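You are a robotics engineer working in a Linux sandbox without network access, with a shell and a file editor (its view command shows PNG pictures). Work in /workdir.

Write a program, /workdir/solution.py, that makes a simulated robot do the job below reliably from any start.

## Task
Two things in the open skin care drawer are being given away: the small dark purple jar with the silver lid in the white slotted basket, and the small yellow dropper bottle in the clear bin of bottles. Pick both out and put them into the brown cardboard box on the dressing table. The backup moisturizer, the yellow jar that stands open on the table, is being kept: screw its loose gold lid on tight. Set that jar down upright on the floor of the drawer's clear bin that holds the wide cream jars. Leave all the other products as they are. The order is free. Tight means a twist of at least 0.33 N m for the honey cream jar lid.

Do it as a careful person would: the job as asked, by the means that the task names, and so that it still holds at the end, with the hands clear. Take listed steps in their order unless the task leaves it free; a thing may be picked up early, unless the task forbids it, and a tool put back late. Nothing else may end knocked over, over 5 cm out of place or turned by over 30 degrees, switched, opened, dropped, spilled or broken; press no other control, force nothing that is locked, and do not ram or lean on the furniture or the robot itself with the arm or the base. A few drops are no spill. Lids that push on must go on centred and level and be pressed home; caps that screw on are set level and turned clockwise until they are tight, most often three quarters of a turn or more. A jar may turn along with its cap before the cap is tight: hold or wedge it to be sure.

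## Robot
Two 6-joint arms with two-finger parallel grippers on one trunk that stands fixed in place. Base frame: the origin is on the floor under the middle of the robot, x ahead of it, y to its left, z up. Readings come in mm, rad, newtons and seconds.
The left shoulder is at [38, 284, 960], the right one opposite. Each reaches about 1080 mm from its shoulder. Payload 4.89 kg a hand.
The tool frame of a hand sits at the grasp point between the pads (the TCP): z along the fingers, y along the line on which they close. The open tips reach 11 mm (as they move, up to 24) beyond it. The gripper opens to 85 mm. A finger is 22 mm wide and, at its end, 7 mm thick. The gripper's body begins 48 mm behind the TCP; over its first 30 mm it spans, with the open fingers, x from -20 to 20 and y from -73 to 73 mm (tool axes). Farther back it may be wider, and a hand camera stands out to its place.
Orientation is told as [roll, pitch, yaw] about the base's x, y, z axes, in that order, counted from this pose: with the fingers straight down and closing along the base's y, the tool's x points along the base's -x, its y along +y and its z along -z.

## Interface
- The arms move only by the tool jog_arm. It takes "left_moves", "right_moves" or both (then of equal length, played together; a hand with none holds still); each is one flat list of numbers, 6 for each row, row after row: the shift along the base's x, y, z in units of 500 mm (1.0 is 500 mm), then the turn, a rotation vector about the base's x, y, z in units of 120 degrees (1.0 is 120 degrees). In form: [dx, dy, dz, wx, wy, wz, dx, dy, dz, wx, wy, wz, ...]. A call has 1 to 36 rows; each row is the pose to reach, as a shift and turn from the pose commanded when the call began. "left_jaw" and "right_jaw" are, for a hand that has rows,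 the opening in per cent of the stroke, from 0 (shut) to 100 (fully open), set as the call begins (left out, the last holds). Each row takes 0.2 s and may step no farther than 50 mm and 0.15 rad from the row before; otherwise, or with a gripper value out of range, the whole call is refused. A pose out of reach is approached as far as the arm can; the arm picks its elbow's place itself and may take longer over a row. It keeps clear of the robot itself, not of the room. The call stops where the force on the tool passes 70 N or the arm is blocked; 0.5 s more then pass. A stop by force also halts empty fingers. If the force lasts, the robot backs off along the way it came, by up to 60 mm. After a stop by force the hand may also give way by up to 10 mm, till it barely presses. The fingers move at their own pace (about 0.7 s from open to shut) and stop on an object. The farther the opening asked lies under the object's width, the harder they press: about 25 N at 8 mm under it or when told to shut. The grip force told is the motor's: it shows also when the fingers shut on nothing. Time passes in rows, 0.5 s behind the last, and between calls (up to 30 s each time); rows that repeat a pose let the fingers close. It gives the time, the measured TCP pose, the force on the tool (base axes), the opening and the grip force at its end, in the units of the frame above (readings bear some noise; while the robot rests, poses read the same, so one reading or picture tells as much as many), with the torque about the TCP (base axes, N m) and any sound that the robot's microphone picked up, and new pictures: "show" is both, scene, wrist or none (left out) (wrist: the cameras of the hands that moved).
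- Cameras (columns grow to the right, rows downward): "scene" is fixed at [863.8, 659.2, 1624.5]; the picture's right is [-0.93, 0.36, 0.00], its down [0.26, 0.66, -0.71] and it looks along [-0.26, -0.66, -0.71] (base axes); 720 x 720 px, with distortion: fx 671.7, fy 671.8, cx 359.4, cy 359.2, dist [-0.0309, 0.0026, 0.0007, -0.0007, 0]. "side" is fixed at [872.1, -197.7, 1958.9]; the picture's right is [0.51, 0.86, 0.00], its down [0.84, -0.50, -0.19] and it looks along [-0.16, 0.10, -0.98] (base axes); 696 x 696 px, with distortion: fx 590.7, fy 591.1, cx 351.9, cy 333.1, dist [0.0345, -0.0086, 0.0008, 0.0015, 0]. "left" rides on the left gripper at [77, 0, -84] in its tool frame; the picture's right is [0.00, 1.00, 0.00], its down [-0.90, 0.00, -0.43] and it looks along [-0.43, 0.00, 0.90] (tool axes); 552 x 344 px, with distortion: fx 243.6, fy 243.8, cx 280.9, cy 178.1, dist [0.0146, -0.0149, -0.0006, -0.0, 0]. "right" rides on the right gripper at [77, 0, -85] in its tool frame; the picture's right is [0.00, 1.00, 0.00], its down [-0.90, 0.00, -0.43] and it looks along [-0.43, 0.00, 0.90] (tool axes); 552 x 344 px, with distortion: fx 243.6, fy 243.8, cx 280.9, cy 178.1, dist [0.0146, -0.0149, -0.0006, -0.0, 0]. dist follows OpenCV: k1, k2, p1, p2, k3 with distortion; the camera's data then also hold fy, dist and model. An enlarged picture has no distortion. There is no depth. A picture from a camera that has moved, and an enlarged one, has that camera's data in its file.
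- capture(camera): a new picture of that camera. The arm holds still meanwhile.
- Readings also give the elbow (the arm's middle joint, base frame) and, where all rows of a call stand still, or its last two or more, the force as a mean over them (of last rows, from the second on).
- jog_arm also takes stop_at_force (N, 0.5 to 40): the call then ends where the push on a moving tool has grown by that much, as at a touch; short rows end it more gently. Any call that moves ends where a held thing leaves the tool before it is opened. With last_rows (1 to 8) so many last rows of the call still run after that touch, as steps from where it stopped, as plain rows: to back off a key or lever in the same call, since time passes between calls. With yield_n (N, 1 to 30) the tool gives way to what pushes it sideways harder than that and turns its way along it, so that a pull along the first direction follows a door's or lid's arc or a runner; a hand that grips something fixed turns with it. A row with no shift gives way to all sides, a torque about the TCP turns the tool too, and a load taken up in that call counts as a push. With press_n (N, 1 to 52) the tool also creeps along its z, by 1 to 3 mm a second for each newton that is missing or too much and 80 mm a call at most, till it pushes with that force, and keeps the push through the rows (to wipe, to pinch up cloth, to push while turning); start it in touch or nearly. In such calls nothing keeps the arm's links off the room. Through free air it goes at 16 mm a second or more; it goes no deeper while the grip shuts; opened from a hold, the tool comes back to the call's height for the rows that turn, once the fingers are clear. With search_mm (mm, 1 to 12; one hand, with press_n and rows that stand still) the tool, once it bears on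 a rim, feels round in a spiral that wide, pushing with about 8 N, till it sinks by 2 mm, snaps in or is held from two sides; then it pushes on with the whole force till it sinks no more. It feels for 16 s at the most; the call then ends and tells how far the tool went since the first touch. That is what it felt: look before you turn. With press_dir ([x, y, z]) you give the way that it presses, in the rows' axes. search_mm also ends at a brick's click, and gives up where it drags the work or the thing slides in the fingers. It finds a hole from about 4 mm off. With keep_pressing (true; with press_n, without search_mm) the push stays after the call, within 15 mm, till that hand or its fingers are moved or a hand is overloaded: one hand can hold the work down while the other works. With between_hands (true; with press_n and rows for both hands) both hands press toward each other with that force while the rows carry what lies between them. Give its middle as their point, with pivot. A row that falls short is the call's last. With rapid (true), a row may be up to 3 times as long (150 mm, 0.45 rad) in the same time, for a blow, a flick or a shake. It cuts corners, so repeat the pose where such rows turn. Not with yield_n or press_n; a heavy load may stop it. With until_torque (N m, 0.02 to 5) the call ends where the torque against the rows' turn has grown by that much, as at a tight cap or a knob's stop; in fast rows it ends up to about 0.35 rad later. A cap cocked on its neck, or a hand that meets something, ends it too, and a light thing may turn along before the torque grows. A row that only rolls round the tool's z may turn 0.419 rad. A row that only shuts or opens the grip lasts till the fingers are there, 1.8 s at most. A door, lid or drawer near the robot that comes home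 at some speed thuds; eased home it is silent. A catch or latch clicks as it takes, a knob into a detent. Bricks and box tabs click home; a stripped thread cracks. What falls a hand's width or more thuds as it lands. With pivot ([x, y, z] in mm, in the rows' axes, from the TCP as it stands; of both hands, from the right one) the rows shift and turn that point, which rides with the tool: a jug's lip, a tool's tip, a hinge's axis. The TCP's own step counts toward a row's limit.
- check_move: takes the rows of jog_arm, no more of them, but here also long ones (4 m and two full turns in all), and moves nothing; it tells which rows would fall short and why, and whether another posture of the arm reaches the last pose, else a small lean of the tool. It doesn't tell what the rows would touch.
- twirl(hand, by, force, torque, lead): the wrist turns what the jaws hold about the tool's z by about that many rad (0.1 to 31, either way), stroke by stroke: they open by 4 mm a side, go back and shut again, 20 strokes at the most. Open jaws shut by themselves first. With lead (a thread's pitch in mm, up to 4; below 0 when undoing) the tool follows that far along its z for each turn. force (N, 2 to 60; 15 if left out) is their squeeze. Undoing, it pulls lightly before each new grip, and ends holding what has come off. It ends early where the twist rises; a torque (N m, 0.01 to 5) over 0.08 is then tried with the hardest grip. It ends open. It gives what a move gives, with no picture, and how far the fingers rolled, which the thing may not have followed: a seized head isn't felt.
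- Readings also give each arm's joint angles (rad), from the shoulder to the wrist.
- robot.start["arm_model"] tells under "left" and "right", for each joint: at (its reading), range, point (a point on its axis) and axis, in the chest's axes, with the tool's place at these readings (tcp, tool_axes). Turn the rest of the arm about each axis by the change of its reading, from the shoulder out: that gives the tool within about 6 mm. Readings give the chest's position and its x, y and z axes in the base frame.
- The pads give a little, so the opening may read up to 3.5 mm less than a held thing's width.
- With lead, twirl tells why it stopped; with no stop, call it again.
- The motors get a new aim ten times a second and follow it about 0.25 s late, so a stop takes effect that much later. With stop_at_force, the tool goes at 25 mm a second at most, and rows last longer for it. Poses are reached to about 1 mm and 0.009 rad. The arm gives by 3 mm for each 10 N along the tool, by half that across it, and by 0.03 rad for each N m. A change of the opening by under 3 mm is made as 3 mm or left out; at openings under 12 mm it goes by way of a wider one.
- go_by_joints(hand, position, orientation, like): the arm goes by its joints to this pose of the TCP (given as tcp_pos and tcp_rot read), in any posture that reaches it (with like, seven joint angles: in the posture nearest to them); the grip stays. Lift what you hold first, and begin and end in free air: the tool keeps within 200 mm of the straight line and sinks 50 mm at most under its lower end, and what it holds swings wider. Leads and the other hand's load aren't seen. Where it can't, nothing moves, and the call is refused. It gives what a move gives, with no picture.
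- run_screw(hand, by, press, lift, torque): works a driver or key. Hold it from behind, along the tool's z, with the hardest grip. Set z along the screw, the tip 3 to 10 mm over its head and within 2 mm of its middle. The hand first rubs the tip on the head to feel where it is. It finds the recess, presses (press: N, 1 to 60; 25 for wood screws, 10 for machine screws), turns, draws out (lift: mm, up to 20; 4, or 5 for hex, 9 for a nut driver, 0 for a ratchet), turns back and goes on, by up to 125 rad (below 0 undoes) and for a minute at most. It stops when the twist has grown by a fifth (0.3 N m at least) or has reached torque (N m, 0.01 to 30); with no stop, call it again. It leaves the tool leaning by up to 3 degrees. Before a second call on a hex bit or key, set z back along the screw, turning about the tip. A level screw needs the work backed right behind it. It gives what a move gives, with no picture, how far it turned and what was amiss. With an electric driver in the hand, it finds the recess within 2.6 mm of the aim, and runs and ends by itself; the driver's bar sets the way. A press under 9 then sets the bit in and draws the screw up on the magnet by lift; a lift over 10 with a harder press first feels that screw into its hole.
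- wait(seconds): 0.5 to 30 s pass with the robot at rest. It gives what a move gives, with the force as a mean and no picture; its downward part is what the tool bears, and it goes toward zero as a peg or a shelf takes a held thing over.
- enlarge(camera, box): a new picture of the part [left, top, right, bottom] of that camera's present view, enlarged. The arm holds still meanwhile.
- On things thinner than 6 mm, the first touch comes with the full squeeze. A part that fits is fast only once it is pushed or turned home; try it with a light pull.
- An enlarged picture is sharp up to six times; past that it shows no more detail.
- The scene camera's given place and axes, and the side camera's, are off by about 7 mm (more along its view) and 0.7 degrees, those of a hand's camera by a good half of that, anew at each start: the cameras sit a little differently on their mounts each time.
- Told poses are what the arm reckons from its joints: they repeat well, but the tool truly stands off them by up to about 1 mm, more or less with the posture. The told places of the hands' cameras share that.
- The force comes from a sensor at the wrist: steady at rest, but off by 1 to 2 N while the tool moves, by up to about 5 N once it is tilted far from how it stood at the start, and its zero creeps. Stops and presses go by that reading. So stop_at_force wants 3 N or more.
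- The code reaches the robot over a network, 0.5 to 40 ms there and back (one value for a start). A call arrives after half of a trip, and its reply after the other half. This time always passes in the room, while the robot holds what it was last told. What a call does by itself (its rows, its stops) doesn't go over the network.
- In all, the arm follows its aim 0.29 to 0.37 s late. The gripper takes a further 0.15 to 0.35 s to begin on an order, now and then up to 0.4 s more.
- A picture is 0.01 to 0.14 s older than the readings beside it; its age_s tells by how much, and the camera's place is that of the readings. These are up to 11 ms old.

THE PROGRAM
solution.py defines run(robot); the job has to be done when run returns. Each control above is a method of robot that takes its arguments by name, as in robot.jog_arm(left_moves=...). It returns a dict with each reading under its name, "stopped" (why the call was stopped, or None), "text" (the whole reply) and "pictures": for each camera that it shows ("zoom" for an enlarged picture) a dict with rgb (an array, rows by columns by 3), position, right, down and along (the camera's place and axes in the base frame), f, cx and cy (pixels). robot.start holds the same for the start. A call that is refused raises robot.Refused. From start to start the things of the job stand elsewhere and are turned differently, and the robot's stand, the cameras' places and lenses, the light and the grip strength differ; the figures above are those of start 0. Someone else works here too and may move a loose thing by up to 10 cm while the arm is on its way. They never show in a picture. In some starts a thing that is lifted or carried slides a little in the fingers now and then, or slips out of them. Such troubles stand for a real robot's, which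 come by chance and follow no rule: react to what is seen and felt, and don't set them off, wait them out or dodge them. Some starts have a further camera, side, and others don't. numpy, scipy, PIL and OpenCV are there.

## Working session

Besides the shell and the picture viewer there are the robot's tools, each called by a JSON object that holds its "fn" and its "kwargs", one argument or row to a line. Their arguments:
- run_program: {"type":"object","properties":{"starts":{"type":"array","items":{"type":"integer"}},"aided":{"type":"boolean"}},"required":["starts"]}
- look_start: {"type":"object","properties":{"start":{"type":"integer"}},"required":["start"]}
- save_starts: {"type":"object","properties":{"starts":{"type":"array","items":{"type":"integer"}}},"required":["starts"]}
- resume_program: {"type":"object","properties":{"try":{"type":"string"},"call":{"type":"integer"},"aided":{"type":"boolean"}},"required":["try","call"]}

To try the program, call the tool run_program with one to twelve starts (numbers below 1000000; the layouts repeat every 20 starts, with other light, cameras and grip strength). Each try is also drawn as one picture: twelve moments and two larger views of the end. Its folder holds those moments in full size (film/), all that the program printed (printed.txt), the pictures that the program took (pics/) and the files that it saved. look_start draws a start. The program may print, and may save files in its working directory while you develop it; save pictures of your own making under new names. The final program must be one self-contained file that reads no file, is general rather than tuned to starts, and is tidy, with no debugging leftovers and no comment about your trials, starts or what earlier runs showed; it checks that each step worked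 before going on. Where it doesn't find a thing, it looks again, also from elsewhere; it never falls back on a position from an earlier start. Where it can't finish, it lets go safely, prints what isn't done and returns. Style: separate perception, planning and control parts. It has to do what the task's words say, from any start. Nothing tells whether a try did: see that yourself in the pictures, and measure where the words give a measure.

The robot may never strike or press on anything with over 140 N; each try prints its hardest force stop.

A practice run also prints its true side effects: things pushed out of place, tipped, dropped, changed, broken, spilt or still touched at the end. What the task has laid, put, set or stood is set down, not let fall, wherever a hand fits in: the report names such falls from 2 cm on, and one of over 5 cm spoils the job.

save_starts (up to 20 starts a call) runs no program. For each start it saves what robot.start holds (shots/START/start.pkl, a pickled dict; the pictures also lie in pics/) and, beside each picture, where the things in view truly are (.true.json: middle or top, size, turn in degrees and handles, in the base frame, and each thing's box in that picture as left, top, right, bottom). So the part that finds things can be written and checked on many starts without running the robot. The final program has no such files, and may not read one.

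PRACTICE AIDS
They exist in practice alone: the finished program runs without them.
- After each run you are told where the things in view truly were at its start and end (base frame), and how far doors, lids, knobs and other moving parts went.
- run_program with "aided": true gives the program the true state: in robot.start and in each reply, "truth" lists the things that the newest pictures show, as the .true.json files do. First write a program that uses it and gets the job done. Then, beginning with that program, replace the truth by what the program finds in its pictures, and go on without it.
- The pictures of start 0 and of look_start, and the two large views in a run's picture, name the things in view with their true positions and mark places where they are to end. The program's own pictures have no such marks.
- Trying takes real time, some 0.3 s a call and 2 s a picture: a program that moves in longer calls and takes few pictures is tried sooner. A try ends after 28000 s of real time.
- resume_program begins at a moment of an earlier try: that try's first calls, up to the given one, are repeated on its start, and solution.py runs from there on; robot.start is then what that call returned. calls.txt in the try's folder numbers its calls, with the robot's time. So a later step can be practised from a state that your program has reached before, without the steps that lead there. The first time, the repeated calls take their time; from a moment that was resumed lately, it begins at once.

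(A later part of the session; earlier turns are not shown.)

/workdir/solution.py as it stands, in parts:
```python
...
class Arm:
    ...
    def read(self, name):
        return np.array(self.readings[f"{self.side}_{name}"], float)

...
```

{"fn": "run_program", "kwargs": {
  "starts": [229,230,231,232,233,234,235,236,240,242,244,247]
}}

```text
start 229: the program ran to its end; ended at 515 s after 190 calls; force stops 0; side effects: none; picture: runs/038_start229/film.png
truly, at the start (base frame, mm): retinol cream jar middle [757.0, 179.0, 779.0], turned 0.0 degrees; give-away box middle [836.0, -410.0, 805.0], turned -39.0 degrees; glow oil bottle middle [817.0, 338.0, 757.0], turned -90.0 degrees; honey cream jar middle [851.0, 56.0, 780.0], turned 147.0 degrees; cream bin top [618.0, 335.0, 734.0], turned -90.0 degrees; neck cream jar lid middle [577.0, 260.0, 790.0], turned -90.0 degrees; rose lotion bottle cap middle [669.0, 246.0, 807.0], turned -90.0 degrees; vitamin serum bottle cap middle [721.0, 283.0, 802.0], turned -90.0 degrees; renewing serum bottle dropper middle [722.0, 247.0, 786.0], turned -90.0 degrees; cream spatula middle [650.0, 356.0, 780.0], turned -62.0 degrees; neck cream jar middle [577.0, 260.0, 764.0], turned -90.0 degrees; plumping cream jar lid middle [650.0, 356.0, 771.0], turned -90.0 degrees; essence bottle cap middle [765.0, 251.0, 809.0], turned -90.0 degrees; barrier cream jar lid middle [646.0, 415.0, 776.0], turned -90.0 degrees; day lotion bottle cap middle [781.0, 342.0, 813.0], turned -90.0 degrees; rose lotion bottle middle [669.0, 246.0, 768.0], turned -90.0 degrees
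truly, at the end (base frame, mm): retinol cream jar middle [817.0, -393.0, 785.0], turned -5.0 degrees; give-away box middle [836.0, -410.0, 805.0], turned -39.0 degrees; glow oil bottle middle [881.0, -446.0, 781.0], turned -129.0 degrees; honey cream jar middle [584.0, 371.0, 753.0], turned -36.0 degrees; cream bin top [618.0, 335.0, 734.0], turned -90.0 degrees; honey cream jar lid middle [584.0, 371.0, 771.0], turned -126.0 degrees; neck cream jar lid middle [577.0, 260.0, 790.0], turned -90.0 degrees; barrier cream jar lid middle [646.0, 415.0, 776.0], turned -90.0 degrees; cream spatula middle [650.0, 356.0, 780.0], turned -62.0 degrees; plumping cream jar lid middle [650.0, 356.0, 771.0], turned -90.0 degrees; barrier cream jar middle [646.0, 415.0, 757.0], turned -90.0 degrees; rose lotion bottle cap middle [669.0, 246.0, 807.0], turned -90.0 degrees; neck cream jar middle [577.0, 260.0, 764.0], turned -90.0 degrees; plumping cream jar middle [650.0, 356.0, 755.0], turned -90.0 degrees; cream bin middle [618.0, 335.0, 757.0], turned -90.0 degrees; vitamin serum bottle cap middle [721.0, 283.0, 802.0], turned -90.0 degrees
truly, parts that move: skin care drawer slides from 0 (shut) to 445 (open) mm: 445 at the start, 445 to 445 on the way, 445 at the end
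Trouble: the open jar is no longer where it was.
Trouble: the yellow dropper bottle slipped out of the fingers.
The job is done.

start 230: the program ran to its end; ended at 439 s after 160 calls; force stops 0; side effects: none; picture: runs/038_start230/film.png
truly, at the start (base frame, mm): retinol cream jar middle [707.0, 179.0, 779.0], turned 0.0 degrees; give-away box middle [801.0, -315.0, 805.0], turned -99.0 degrees; glow oil bottle middle [767.0, 338.0, 757.0], turned -90.0 degrees; honey cream jar middle [739.0, -40.0, 780.0], turned 94.0 degrees; cream bin top [568.0, 335.0, 734.0], turned -90.0 degrees; neck cream jar lid middle [527.0, 260.0, 790.0], turned -90.0 degrees; rose lotion bottle cap middle [619.0, 246.0, 807.0], turned -90.0 degrees; renewing serum bottle dropper middle [672.0, 247.0, 786.0], turned -90.0 degrees; vitamin serum bottle cap middle [671.0, 283.0, 802.0], turned -90.0 degrees; neck cream jar middle [527.0, 260.0, 764.0], turned -90.0 degrees; essence bottle cap middle [715.0, 251.0, 809.0], turned -90.0 degrees; cream spatula middle [600.0, 356.0, 780.0], turned -62.0 degrees; lip scrub jar lid middle [642.0, 197.0, 775.0], turned 111.0 degrees; rose lotion bottle middle [619.0, 246.0, 768.0], turned -90.0 degrees; lip shine stick middle [546.0, 207.0, 750.0], turned 92.0 degrees; lip care stick middle [537.0, 191.0, 750.0], turned -96.0 degrees
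truly, at the end (base frame, mm): retinol cream jar middle [800.0, -307.0, 785.0], turned 31.0 degrees; give-away box middle [801.0, -315.0, 805.0], turned -99.0 degrees; glow oil bottle middle [786.0, -380.0, 787.0], turned -33.0 degrees; honey cream jar middle [536.0, 371.0, 753.0], turned -98.0 degrees; cream bin top [568.0, 335.0, 734.0], turned -90.0 degrees; honey cream jar lid middle [536.0, 371.0, 771.0], turned -32.0 degrees; barrier cream jar lid middle [596.0, 415.0, 776.0], turned -90.0 degrees; cream spatula middle [600.0, 356.0, 780.0], turned -62.0 degrees; neck cream jar lid middle [527.0, 260.0, 790.0], turned -90.0 degrees; plumping cream jar lid middle [600.0, 356.0, 771.0], turned -90.0 degrees; barrier cream jar middle [596.0, 415.0, 757.0], turned -90.0 degrees; rose lotion bottle cap middle [619.0, 246.0, 807.0], turned -90.0 degrees; plumping cream jar middle [600.0, 356.0, 755.0], turned -90.0 degrees; vitamin serum bottle cap middle [671.0, 283.0, 802.0], turned -90.0 degrees; cream bin middle [568.0, 335.0, 757.0], turned -90.0 degrees; neck cream jar middle [527.0, 260.0, 764.0], turned -90.0 degrees
truly, parts that move: skin care drawer slides from 0 (shut) to 445 (open) mm: 445 at the start, 445 to 445 on the way, 445 at the end
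The job is done.

start 231: the program ran to its end; ended at 438 s after 159 calls; force stops 0; side effects: none; picture: runs/038_start231/film.png
truly, at the start (base frame, mm): retinol cream jar middle [707.0, 179.0, 779.0], turned 0.0 degrees; give-away box middle [768.0, -365.0, 805.0], turned -113.0 degrees; glow oil bottle middle [767.0, 338.0, 757.0], turned -90.0 degrees; honey cream jar middle [702.0, 45.0, 780.0], turned -29.0 degrees; cream bin top [568.0, 335.0, 734.0], turned -90.0 degrees; day lotion bottle cap middle [731.0, 342.0, 813.0], turned -90.0 degrees; vitamin serum bottle cap middle [671.0, 283.0, 802.0], turned -90.0 degrees; cream spatula middle [600.0, 356.0, 780.0], turned -62.0 degrees; rose lotion bottle cap middle [619.0, 246.0, 807.0], turned -90.0 degrees; barrier cream jar lid middle [596.0, 415.0, 776.0], turned -90.0 degrees; plumping cream jar lid middle [600.0, 356.0, 771.0], turned -90.0 degrees; renewing serum bottle dropper middle [672.0, 248.0, 786.0], turned -90.0 degrees; face mist bottle cap middle [745.0, 426.0, 801.0], turned -50.0 degrees; neck cream jar lid middle [527.0, 260.0, 790.0], turned -90.0 degrees; peptide serum bottle dropper middle [718.0, 295.0, 783.0], turned -90.0 degrees; essence bottle cap middle [715.0, 251.0, 809.0], turned -90.0 degrees
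truly, at the end (base frame, mm): retinol cream jar middle [755.0, -380.0, 785.0], turned 7.0 degrees; give-away box middle [768.0, -365.0, 805.0], turned -113.0 degrees; glow oil bottle middle [790.0, -304.0, 787.0], turned -41.0 degrees; honey cream jar middle [536.0, 373.0, 753.0], turned 143.0 degrees; cream bin top [568.0, 335.0, 734.0], turned -90.0 degrees; honey cream jar lid middle [536.0, 373.0, 771.0], turned -121.0 degrees; barrier cream jar lid middle [596.0, 415.0, 776.0], turned -90.0 degrees; cream spatula middle [600.0, 357.0, 780.0], turned -62.0 degrees; neck cream jar lid middle [527.0, 260.0, 790.0], turned -90.0 degrees; plumping cream jar lid middle [600.0, 357.0, 771.0], turned -90.0 degrees; barrier cream jar middle [596.0, 415.0, 757.0], turned -90.0 degrees; rose lotion bottle cap middle [619.0, 246.0, 807.0], turned -90.0 degrees; plumping cream jar middle [600.0, 357.0, 755.0], turned -90.0 degrees; vitamin serum bottle cap middle [671.0, 283.0, 802.0], turned -90.0 degrees; cream bin middle [568.0, 335.0, 757.0], turned -90.0 degrees; neck cream jar middle [527.0, 260.0, 764.0], turned -90.0 degrees
truly, parts that move: skin care drawer slides from 0 (shut) to 445 (open) mm: 444.9 at the start, 444.9 to 444.9 on the way, 444.9 at the end
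The job is done.

start 232: the program ran to its end; ended at 437 s after 160 calls; force stops 0; side effects: none; picture: runs/038_start232/film.png
truly, at the start (base frame, mm): retinol cream jar middle [657.0, 229.0, 779.0], turned 0.0 degrees; give-away box middle [740.0, -225.0, 805.0], turned 176.0 degrees; glow oil bottle middle [717.0, 388.0, 757.0], turned -90.0 degrees; honey cream jar middle [685.0, 23.0, 780.0], turned -2.0 degrees; cream bin top [518.0, 385.0, 734.0], turned -90.0 degrees; rose lotion bottle cap middle [569.0, 296.0, 807.0], turned -90.0 degrees; vitamin serum bottle cap middle [621.0, 333.0, 802.0], turned -90.0 degrees; renewing serum bottle dropper middle [622.0, 297.0, 786.0], turned -90.0 degrees; essence bottle cap middle [665.0, 301.0, 809.0], turned -90.0 degrees; day lotion bottle cap middle [681.0, 392.0, 813.0], turned -90.0 degrees; peptide serum bottle dropper middle [668.0, 345.0, 783.0], turned -90.0 degrees; neck cream jar lid middle [477.0, 310.0, 790.0], turned -90.0 degrees; retinol cream jar lid middle [657.0, 229.0, 794.0], turned 0.0 degrees; black serum bottle dropper middle [718.0, 299.0, 781.0], turned -89.0 degrees; lip scrub jar lid middle [592.0, 247.0, 775.0], turned 111.0 degrees; cream spatula middle [550.0, 406.0, 780.0], turned -62.0 degrees
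truly, at the end (base frame, mm): retinol cream jar middle [713.0, -223.0, 785.0], turned -48.0 degrees; give-away box middle [740.0, -225.0, 805.0], turned 176.0 degrees; glow oil bottle middle [793.0, -232.0, 787.0], turned -106.0 degrees; honey cream jar middle [484.0, 423.0, 753.0], turned 168.0 degrees; cream bin top [518.0, 385.0, 734.0], turned -90.0 degrees; rose lotion bottle cap middle [569.0, 296.0, 807.0], turned -90.0 degrees; cream spatula middle [550.0, 406.0, 780.0], turned -62.0 degrees; neck cream jar lid middle [477.0, 310.0, 790.0], turned -90.0 degrees; honey cream jar lid middle [484.0, 423.0, 771.0], turned -29.0 degrees; barrier cream jar lid middle [546.0, 465.0, 776.0], turned -90.0 degrees; plumping cream jar lid middle [550.0, 406.0, 771.0], turned -90.0 degrees; vitamin serum bottle cap middle [621.0, 333.0, 802.0], turned -90.0 degrees; day lotion bottle cap middle [681.0, 392.0, 813.0], turned -90.0 degrees; renewing serum bottle dropper middle [622.0, 297.0, 786.0], turned -90.0 degrees; barrier cream jar middle [546.0, 465.0, 757.0], turned -90.0 degrees; plumping cream jar middle [550.0, 406.0, 755.0], turned -90.0 degrees
truly, parts that move: skin care drawer slides from 0 (shut) to 445 (open) mm: 445 at the start, 445 to 445 on the way, 445 at the end
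The job is done.

start 233: the program ran to its end; ended at 437 s after 159 calls; force stops 0; side effects: none; picture: runs/038_start233/film.png
truly, at the start (base frame, mm): retinol cream jar middle [757.0, 179.0, 779.0], turned 0.0 degrees; give-away box middle [848.0, -548.0, 805.0], turned -50.0 degrees; glow oil bottle middle [817.0, 338.0, 757.0], turned -90.0 degrees; honey cream jar middle [783.0, 18.0, 780.0], turned 159.0 degrees; cream bin top [618.0, 335.0, 734.0], turned -90.0 degrees; rose lotion bottle cap middle [669.0, 246.0, 807.0], turned -90.0 degrees; neck cream jar lid middle [577.0, 260.0, 790.0], turned -90.0 degrees; vitamin serum bottle cap middle [721.0, 283.0, 802.0], turned -90.0 degrees; cream spatula middle [650.0, 356.0, 780.0], turned -62.0 degrees; renewing serum bottle dropper middle [722.0, 247.0, 786.0], turned -90.0 degrees; plumping cream jar lid middle [650.0, 356.0, 771.0], turned -90.0 degrees; barrier cream jar lid middle [646.0, 415.0, 776.0], turned -90.0 degrees; day lotion bottle cap middle [781.0, 342.0, 813.0], turned -90.0 degrees; neck cream jar middle [577.0, 260.0, 764.0], turned -90.0 degrees; essence bottle cap middle [765.0, 251.0, 809.0], turned -90.0 degrees; peptide serum bottle dropper middle [768.0, 295.0, 783.0], turned -90.0 degrees
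truly, at the end (base frame, mm): retinol cream jar middle [842.0, -548.0, 785.0], turned 1.0 degrees; give-away box middle [848.0, -548.0, 805.0], turned -50.0 degrees; glow oil bottle middle [898.0, -588.0, 787.0], turned -180.0 degrees; honey cream jar middle [586.0, 380.0, 753.0], turned -40.0 degrees; cream bin top [618.0, 335.0, 734.0], turned -90.0 degrees; honey cream jar lid middle [586.0, 380.0, 771.0], turned -135.0 degrees; neck cream jar lid middle [577.0, 260.0, 790.0], turned -90.0 degrees; barrier cream jar lid middle [646.0, 415.0, 776.0], turned -90.0 degrees; cream spatula middle [650.0, 356.0, 780.0], turned -62.0 degrees; plumping cream jar lid middle [650.0, 356.0, 771.0], turned -90.0 degrees; barrier cream jar middle [646.0, 415.0, 757.0], turned -90.0 degrees; rose lotion bottle cap middle [669.0, 246.0, 807.0], turned -90.0 degrees; neck cream jar middle [577.0, 260.0, 764.0], turned -90.0 degrees; plumping cream jar middle [650.0, 356.0, 755.0], turned -90.0 degrees; cream bin middle [618.0, 335.0, 757.0], turned -90.0 degrees; vitamin serum bottle cap middle [721.0, 283.0, 802.0], turned -90.0 degrees
truly, parts that move: skin care drawer slides from 0 (shut) to 445 (open) mm: 445 at the start, 445 to 445 on the way, 445 at the end
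The job is done.

start 234: the program ran to its end; ended at 455 s after 168 calls; force stops 0; side effects: none; picture: runs/038_start234/film.png
truly, at the start (base frame, mm): retinol cream jar middle [707.0, 179.0, 779.0], turned 0.0 degrees; give-away box middle [774.0, -466.0, 805.0], turned 115.0 degrees; glow oil bottle middle [767.0, 338.0, 757.0], turned -90.0 degrees; honey cream jar middle [888.0, -19.0, 780.0], turned -150.0 degrees; cream bin top [568.0, 335.0, 734.0], turned -90.0 degrees; rose lotion bottle cap middle [619.0, 246.0, 807.0], turned -90.0 degrees; neck cream jar lid middle [527.0, 260.0, 790.0], turned -90.0 degrees; renewing serum bottle dropper middle [672.0, 247.0, 786.0], turned -90.0 degrees; vitamin serum bottle cap middle [671.0, 283.0, 802.0], turned -90.0 degrees; neck cream jar middle [527.0, 260.0, 764.0], turned -90.0 degrees; lip scrub jar lid middle [642.0, 197.0, 775.0], turned 111.0 degrees; essence bottle cap middle [715.0, 251.0, 809.0], turned -90.0 degrees; rose lotion bottle middle [619.0, 246.0, 768.0], turned -90.0 degrees; lip care stick middle [537.0, 191.0, 750.0], turned -96.0 degrees; lip shine stick middle [546.0, 207.0, 750.0], turned 92.0 degrees; long lip serum pen middle [559.0, 166.0, 753.0], turned -93.0 degrees
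truly, at the end (base frame, mm): retinol cream jar middle [764.0, -445.0, 785.0], turned 16.0 degrees; give-away box middle [774.0, -466.0, 805.0], turned 115.0 degrees; glow oil bottle middle [786.0, -521.0, 787.0], turned -169.0 degrees; honey cream jar middle [535.0, 371.0, 753.0], turned 25.0 degrees; cream bin top [568.0, 335.0, 734.0], turned -90.0 degrees; honey cream jar lid middle [535.0, 371.0, 771.0], turned -124.0 degrees; barrier cream jar lid middle [596.0, 415.0, 776.0], turned -90.0 degrees; cream spatula middle [600.0, 356.0, 780.0], turned -62.0 degrees; neck cream jar lid middle [527.0, 260.0, 790.0], turned -90.0 degrees; plumping cream jar lid middle [600.0, 356.0, 771.0], turned -90.0 degrees; barrier cream jar middle [596.0, 415.0, 757.0], turned -90.0 degrees; rose lotion bottle cap middle [619.0, 246.0, 807.0], turned -90.0 degrees; plumping cream jar middle [600.0, 356.0, 755.0], turned -90.0 degrees; vitamin serum bottle cap middle [671.0, 283.0, 802.0], turned -90.0 degrees; cream bin middle [568.0, 335.0, 757.0], turned -90.0 degrees; neck cream jar middle [527.0, 260.0, 764.0], turned -90.0 degrees
truly, parts that move: skin care drawer slides from 0 (shut) to 445 (open) mm: 444.9 at the start, 444.9 to 444.9 on the way, 444.9 at the end
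Trouble: the open jar is no longer where it was.
The job is done.

start 235: the program ran to its end; ended at 471 s after 169 calls; force stops 0; side effects: none; picture: runs/038_start235/film.png
truly, at the start (base frame, mm): retinol cream jar middle [707.0, 179.0, 779.0], turned 0.0 degrees; give-away box middle [809.0, -500.0, 805.0], turned 84.0 degrees; glow oil bottle middle [767.0, 338.0, 757.0], turned -90.0 degrees; honey cream jar middle [771.0, 49.0, 780.0], turned 133.0 degrees; cream bin top [568.0, 335.0, 734.0], turned -90.0 degrees; rose lotion bottle cap middle [619.0, 246.0, 807.0], turned -90.0 degrees; vitamin serum bottle cap middle [671.0, 283.0, 802.0], turned -90.0 degrees; renewing serum bottle dropper middle [672.0, 248.0, 786.0], turned -90.0 degrees; neck cream jar lid middle [527.0, 260.0, 790.0], turned -90.0 degrees; essence bottle cap middle [715.0, 251.0, 809.0], turned -90.0 degrees; day lotion bottle cap middle [731.0, 342.0, 813.0], turned -90.0 degrees; cream spatula middle [600.0, 356.0, 780.0], turned -62.0 degrees; peptide serum bottle dropper middle [718.0, 295.0, 783.0], turned -90.0 degrees; plumping cream jar lid middle [600.0, 356.0, 771.0], turned -90.0 degrees; rose lotion bottle middle [619.0, 246.0, 768.0], turned -90.0 degrees; lip scrub jar lid middle [642.0, 197.0, 775.0], turned 111.0 degrees
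truly, at the end (base frame, mm): retinol cream jar middle [803.0, -499.0, 785.0], turned 4.0 degrees; give-away box middle [809.0, -500.0, 805.0], turned 84.0 degrees; glow oil bottle middle [829.0, -432.0, 787.0], turned -26.0 degrees; honey cream jar middle [535.0, 372.0, 753.0], turned -42.0 degrees; cream bin top [568.0, 335.0, 734.0], turned -90.0 degrees; honey cream jar lid middle [535.0, 372.0, 771.0], turned -115.0 degrees; barrier cream jar lid middle [596.0, 415.0, 776.0], turned -90.0 degrees; cream spatula middle [600.0, 356.0, 780.0], turned -62.0 degrees; neck cream jar lid middle [527.0, 260.0, 790.0], turned -90.0 degrees; plumping cream jar lid middle [600.0, 356.0, 771.0], turned -90.0 degrees; barrier cream jar middle [596.0, 415.0, 757.0], turned -90.0 degrees; rose lotion bottle cap middle [619.0, 246.0, 807.0], turned -90.0 degrees; plumping cream jar middle [600.0, 356.0, 755.0], turned -90.0 degrees; vitamin serum bottle cap middle [671.0, 283.0, 802.0], turned -90.0 degrees; cream bin middle [568.0, 335.0, 757.0], turned -90.0 degrees; neck cream jar middle [527.0, 260.0, 764.0], turned -90.0 degrees
truly, parts that move: skin care drawer slides from 0 (shut) to 445 (open) mm: 445 at the start, 445 to 445 on the way, 445 at the end
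Trouble: the open jar is no longer where it was.
The job is done.

start 236: the program ran to its end; ended at 403 s after 148 calls; force stops 0; side effects: none; picture: runs/038_start236/film.png
truly, at the start (base frame, mm): retinol cream jar middle [657.0, 179.0, 779.0], turned 0.0 degrees; give-away box middle [737.0, -495.0, 805.0], turned 102.0 degrees; glow oil bottle middle [717.0, 338.0, 757.0], turned -90.0 degrees; honey cream jar middle [753.0, 27.0, 780.0], turned 68.0 degrees; cream bin top [518.0, 335.0, 734.0], turned -90.0 degrees; day lotion bottle cap middle [681.0, 342.0, 813.0], turned -90.0 degrees; vitamin serum bottle cap middle [621.0, 283.0, 802.0], turned -90.0 degrees; face mist bottle cap middle [695.0, 426.0, 801.0], turned -50.0 degrees; peptide serum bottle dropper middle [668.0, 295.0, 783.0], turned -90.0 degrees; essence bottle cap middle [665.0, 251.0, 809.0], turned -90.0 degrees; renewing serum bottle dropper middle [622.0, 247.0, 786.0], turned -90.0 degrees; rose lotion bottle cap middle [569.0, 246.0, 807.0], turned -90.0 degrees; night serum bottle cap middle [728.0, 425.0, 800.0], turned -60.0 degrees; cleansing oil bottle cap middle [717.0, 385.0, 792.0], turned -70.0 degrees; cream spatula middle [550.0, 356.0, 780.0], turned -62.0 degrees; barrier cream jar lid middle [546.0, 415.0, 776.0], turned -90.0 degrees
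truly, at the end (base frame, mm): retinol cream jar middle [732.0, -476.0, 785.0], turned -36.0 degrees; give-away box middle [737.0, -495.0, 805.0], turned 102.0 degrees; glow oil bottle middle [751.0, -549.0, 787.0], turned 178.0 degrees; honey cream jar middle [489.0, 372.0, 753.0], turned -130.0 degrees; cream bin top [518.0, 335.0, 734.0], turned -90.0 degrees; barrier cream jar lid middle [546.0, 415.0, 776.0], turned -90.0 degrees; honey cream jar lid middle [489.0, 372.0, 771.0], turned -133.0 degrees; cream spatula middle [550.0, 356.0, 780.0], turned -62.0 degrees; plumping cream jar lid middle [550.0, 356.0, 771.0], turned -90.0 degrees; neck cream jar lid middle [477.0, 260.0, 790.0], turned -90.0 degrees; rose lotion bottle cap middle [569.0, 246.0, 807.0], turned -90.0 degrees; barrier cream jar middle [546.0, 415.0, 757.0], turned -90.0 degrees; day lotion bottle cap middle [681.0, 342.0, 813.0], turned -90.0 degrees; vitamin serum bottle cap middle [621.0, 283.0, 802.0], turned -90.0 degrees; plumping cream jar middle [550.0, 356.0, 755.0], turned -90.0 degrees; face mist bottle cap middle [695.0, 426.0, 801.0], turned -50.0 degrees
truly, parts that move: skin care drawer slides from 0 (shut) to 445 (open) mm: 444.9 at the start, 444.9 to 444.9 on the way, 444.9 at the end
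The job is done.

start 240: the program ran to its end; ended at 493 s after 181 calls; force stops 0; side effects: none; picture: runs/038_start240/film.png
truly, at the start (base frame, mm): retinol cream jar middle [757.0, 129.0, 779.0], turned 0.0 degrees; give-away box middle [865.0, -458.0, 805.0], turned 96.0 degrees; glow oil bottle middle [817.0, 288.0, 757.0], turned -90.0 degrees; honey cream jar middle [925.0, -64.0, 780.0], turned -29.0 degrees; cream bin top [618.0, 285.0, 734.0], turned -90.0 degrees; day lotion bottle cap middle [781.0, 292.0, 813.0], turned -90.0 degrees; vitamin serum bottle cap middle [721.0, 233.0, 802.0], turned -90.0 degrees; face mist bottle cap middle [795.0, 376.0, 801.0], turned -50.0 degrees; cream spatula middle [650.0, 306.0, 780.0], turned -62.0 degrees; barrier cream jar lid middle [646.0, 365.0, 776.0], turned -90.0 degrees; rose lotion bottle cap middle [669.0, 196.0, 807.0], turned -90.0 degrees; peptide serum bottle dropper middle [768.0, 245.0, 783.0], turned -90.0 degrees; plumping cream jar lid middle [650.0, 306.0, 771.0], turned -90.0 degrees; night serum bottle cap middle [828.0, 375.0, 800.0], turned -60.0 degrees; renewing serum bottle dropper middle [722.0, 197.0, 786.0], turned -90.0 degrees; cleansing oil bottle cap middle [817.0, 335.0, 792.0], turned -70.0 degrees
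truly, at the end (base frame, mm): retinol cream jar middle [864.0, -471.0, 785.0], turned -7.0 degrees; give-away box middle [865.0, -458.0, 805.0], turned 96.0 degrees; glow oil bottle middle [870.0, -398.0, 781.0], turned 8.0 degrees; honey cream jar middle [589.0, 320.0, 753.0], turned 150.0 degrees; cream bin top [618.0, 285.0, 734.0], turned -90.0 degrees; honey cream jar lid middle [589.0, 320.0, 771.0], turned -121.0 degrees; barrier cream jar lid middle [646.0, 365.0, 776.0], turned -90.0 degrees; cream spatula middle [650.0, 306.0, 780.0], turned -62.0 degrees; plumping cream jar lid middle [650.0, 306.0, 771.0], turned -90.0 degrees; neck cream jar lid middle [577.0, 210.0, 790.0], turned -90.0 degrees; barrier cream jar middle [646.0, 365.0, 757.0], turned -90.0 degrees; plumping cream jar middle [650.0, 306.0, 755.0], turned -90.0 degrees; cream bin middle [618.0, 285.0, 757.0], turned -90.0 degrees; neck cream jar middle [577.0, 210.0, 764.0], turned -90.0 degrees; rose lotion bottle cap middle [669.0, 196.0, 807.0], turned -90.0 degrees; vitamin serum bottle cap middle [721.0, 233.0, 802.0], turned -90.0 degrees
truly, parts that move: skin care drawer slides from 0 (shut) to 445 (open) mm: 444.8 at the start, 444.8 to 444.8 on the way, 444.8 at the end
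Trouble: the yellow dropper bottle slipped out of the fingers.
The job is done.

start 242: the program ran to its end; ended at 417 s after 148 calls; force stops 0; side effects: none; picture: runs/038_start242/film.png
truly, at the start (base frame, mm): retinol cream jar middle [657.0, 129.0, 779.0], turned 0.0 degrees; give-away box middle [712.0, -501.0, 805.0], turned 108.0 degrees; glow oil bottle middle [717.0, 288.0, 757.0], turned -90.0 degrees; honey cream jar middle [669.0, -162.0, 780.0], turned 115.0 degrees; cream bin top [518.0, 285.0, 734.0], turned -90.0 degrees; rose lotion bottle cap middle [569.0, 196.0, 807.0], turned -90.0 degrees; renewing serum bottle dropper middle [622.0, 197.0, 786.0], turned -90.0 degrees; neck cream jar lid middle [477.0, 210.0, 790.0], turned -90.0 degrees; vitamin serum bottle cap middle [621.0, 233.0, 802.0], turned -90.0 degrees; essence bottle cap middle [665.0, 201.0, 809.0], turned -90.0 degrees; day lotion bottle cap middle [681.0, 292.0, 813.0], turned -90.0 degrees; peptide serum bottle dropper middle [668.0, 245.0, 783.0], turned -90.0 degrees; lip scrub jar lid middle [592.0, 147.0, 775.0], turned 111.0 degrees; cream spatula middle [550.0, 306.0, 780.0], turned -62.0 degrees; rose lotion bottle middle [569.0, 196.0, 768.0], turned -90.0 degrees; retinol cream jar lid middle [657.0, 129.0, 794.0], turned 0.0 degrees
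truly, at the end (base frame, mm): retinol cream jar middle [711.0, -499.0, 785.0], turned -35.0 degrees; give-away box middle [712.0, -501.0, 805.0], turned 108.0 degrees; glow oil bottle middle [670.0, -444.0, 787.0], turned -174.0 degrees; honey cream jar middle [485.0, 323.0, 753.0], turned -68.0 degrees; cream bin top [518.0, 285.0, 734.0], turned -90.0 degrees; barrier cream jar lid middle [546.0, 365.0, 776.0], turned -90.0 degrees; glow oil bottle dropper middle [670.0, -444.0, 805.0], turned -174.0 degrees; honey cream jar lid middle [485.0, 323.0, 771.0], turned -120.0 degrees; cream spatula middle [550.0, 306.0, 780.0], turned -62.0 degrees; plumping cream jar lid middle [550.0, 306.0, 771.0], turned -90.0 degrees; barrier cream jar middle [546.0, 365.0, 757.0], turned -90.0 degrees; face mist bottle cap middle [695.0, 376.0, 801.0], turned -50.0 degrees; day lotion bottle cap middle [681.0, 292.0, 813.0], turned -90.0 degrees; plumping cream jar middle [550.0, 306.0, 755.0], turned -90.0 degrees; neck cream jar lid middle [477.0, 210.0, 790.0], turned -90.0 degrees; vitamin serum bottle cap middle [621.0, 233.0, 802.0], turned -90.0 degrees
truly, parts that move: skin care drawer slides from 0 (shut) to 445 (open) mm: 444.9 at the start, 444.9 to 444.9 on the way, 444.9 at the end
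The job is done.

start 244: the program ran to its end; ended at 479 s after 179 calls; force stops 0; side effects: none; picture: runs/038_start244/film.png
truly, at the start (base frame, mm): retinol cream jar middle [707.0, 229.0, 779.0], turned 0.0 degrees; give-away box middle [787.0, -427.0, 805.0], turned -119.0 degrees; glow oil bottle middle [767.0, 388.0, 757.0], turned -90.0 degrees; honey cream jar middle [854.0, 68.0, 780.0], turned 100.0 degrees; cream bin top [568.0, 385.0, 734.0], turned -90.0 degrees; rose lotion bottle cap middle [619.0, 296.0, 807.0], turned -90.0 degrees; neck cream jar lid middle [527.0, 310.0, 790.0], turned -90.0 degrees; vitamin serum bottle cap middle [671.0, 333.0, 802.0], turned -90.0 degrees; renewing serum bottle dropper middle [672.0, 298.0, 786.0], turned -90.0 degrees; neck cream jar middle [527.0, 310.0, 764.0], turned -90.0 degrees; cream spatula middle [600.0, 406.0, 780.0], turned -62.0 degrees; essence bottle cap middle [715.0, 301.0, 809.0], turned -90.0 degrees; plumping cream jar lid middle [600.0, 406.0, 771.0], turned -90.0 degrees; rose lotion bottle middle [619.0, 296.0, 768.0], turned -90.0 degrees; lip scrub jar lid middle [642.0, 247.0, 775.0], turned 111.0 degrees; day lotion bottle cap middle [731.0, 392.0, 813.0], turned -90.0 degrees
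truly, at the end (base frame, mm): retinol cream jar middle [786.0, -414.0, 785.0], turned -30.0 degrees; give-away box middle [787.0, -427.0, 805.0], turned -119.0 degrees; glow oil bottle middle [757.0, -480.0, 787.0], turned 137.0 degrees; honey cream jar middle [529.0, 422.0, 753.0], turned -91.0 degrees; cream bin top [568.0, 385.0, 734.0], turned -90.0 degrees; neck cream jar lid middle [527.0, 310.0, 790.0], turned -90.0 degrees; honey cream jar lid middle [529.0, 422.0, 771.0], turned -132.0 degrees; cream spatula middle [600.0, 407.0, 780.0], turned -62.0 degrees; rose lotion bottle cap middle [619.0, 296.0, 807.0], turned -90.0 degrees; barrier cream jar lid middle [596.0, 465.0, 776.0], turned -90.0 degrees; plumping cream jar lid middle [600.0, 407.0, 771.0], turned -90.0 degrees; vitamin serum bottle cap middle [671.0, 333.0, 802.0], turned -90.0 degrees; neck cream jar middle [527.0, 310.0, 764.0], turned -90.0 degrees; barrier cream jar middle [596.0, 465.0, 757.0], turned -90.0 degrees; plumping cream jar middle [600.0, 407.0, 755.0], turned -90.0 degrees; cream bin middle [568.0, 385.0, 757.0], turned -90.0 degrees
truly, parts that move: skin care drawer slides from 0 (shut) to 445 (open) mm: 445 at the start, 445 to 445 on the way, 445 at the end
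Trouble: the purple jar slipped out of the fingers.
The job is done.

start 247: the program ran to its end; ended at 404 s after 148 calls; force stops 0; side effects: none; picture: runs/038_start247/film.png
truly, at the start (base frame, mm): retinol cream jar middle [657.0, 179.0, 779.0], turned 0.0 degrees; give-away box middle [756.0, -476.0, 805.0], turned 93.0 degrees; glow oil bottle middle [717.0, 338.0, 757.0], turned -90.0 degrees; honey cream jar middle [753.0, 72.0, 780.0], turned -167.0 degrees; cream bin top [518.0, 335.0, 734.0], turned -90.0 degrees; rose lotion bottle cap middle [569.0, 246.0, 807.0], turned -90.0 degrees; vitamin serum bottle cap middle [621.0, 283.0, 802.0], turned -90.0 degrees; renewing serum bottle dropper middle [622.0, 247.0, 786.0], turned -90.0 degrees; essence bottle cap middle [665.0, 251.0, 809.0], turned -90.0 degrees; neck cream jar lid middle [477.0, 260.0, 790.0], turned -90.0 degrees; day lotion bottle cap middle [681.0, 342.0, 813.0], turned -90.0 degrees; peptide serum bottle dropper middle [668.0, 295.0, 783.0], turned -90.0 degrees; cream spatula middle [550.0, 356.0, 780.0], turned -62.0 degrees; lip scrub jar lid middle [592.0, 197.0, 775.0], turned 111.0 degrees; retinol cream jar lid middle [657.0, 179.0, 794.0], turned 0.0 degrees; plumping cream jar lid middle [550.0, 356.0, 771.0], turned -90.0 degrees
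truly, at the end (base frame, mm): retinol cream jar middle [755.0, -460.0, 785.0], turned -43.0 degrees; give-away box middle [756.0, -476.0, 805.0], turned 93.0 degrees; glow oil bottle middle [760.0, -535.0, 787.0], turned 171.0 degrees; honey cream jar middle [482.0, 377.0, 753.0], turned 3.0 degrees; cream bin top [518.0, 335.0, 734.0], turned -90.0 degrees; barrier cream jar lid middle [546.0, 415.0, 776.0], turned -90.0 degrees; honey cream jar lid middle [482.0, 377.0, 771.0], turned -123.0 degrees; cream spatula middle [550.0, 356.0, 780.0], turned -62.0 degrees; plumping cream jar lid middle [550.0, 356.0, 771.0], turned -90.0 degrees; neck cream jar lid middle [477.0, 260.0, 790.0], turned -90.0 degrees; rose lotion bottle cap middle [569.0, 246.0, 807.0], turned -90.0 degrees; day lotion bottle cap middle [681.0, 342.0, 813.0], turned -90.0 degrees; barrier cream jar middle [546.0, 415.0, 757.0], turned -90.0 degrees; vitamin serum bottle cap middle [621.0, 283.0, 802.0], turned -90.0 degrees; plumping cream jar middle [550.0, 356.0, 755.0], turned -90.0 degrees; face mist bottle cap middle [695.0, 426.0, 801.0], turned -50.0 degrees
truly, parts that move: skin care drawer slides from 0 (shut) to 445 (open) mm: 444.8 at the start, 444.8 to 444.8 on the way, 444.8 at the end
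The job is done.
```

```bash
cd /workdir && cmp solution.py dev/solution_v037.py && echo identical && python3 -c "import ast;ast.parse(open('solution.py').read());print('parses')" && wc -l solution.py && grep -nE "open\(|truth|pickle|\.json" solution.py | head
```

```text
identical
parses
1523 solution.py
```

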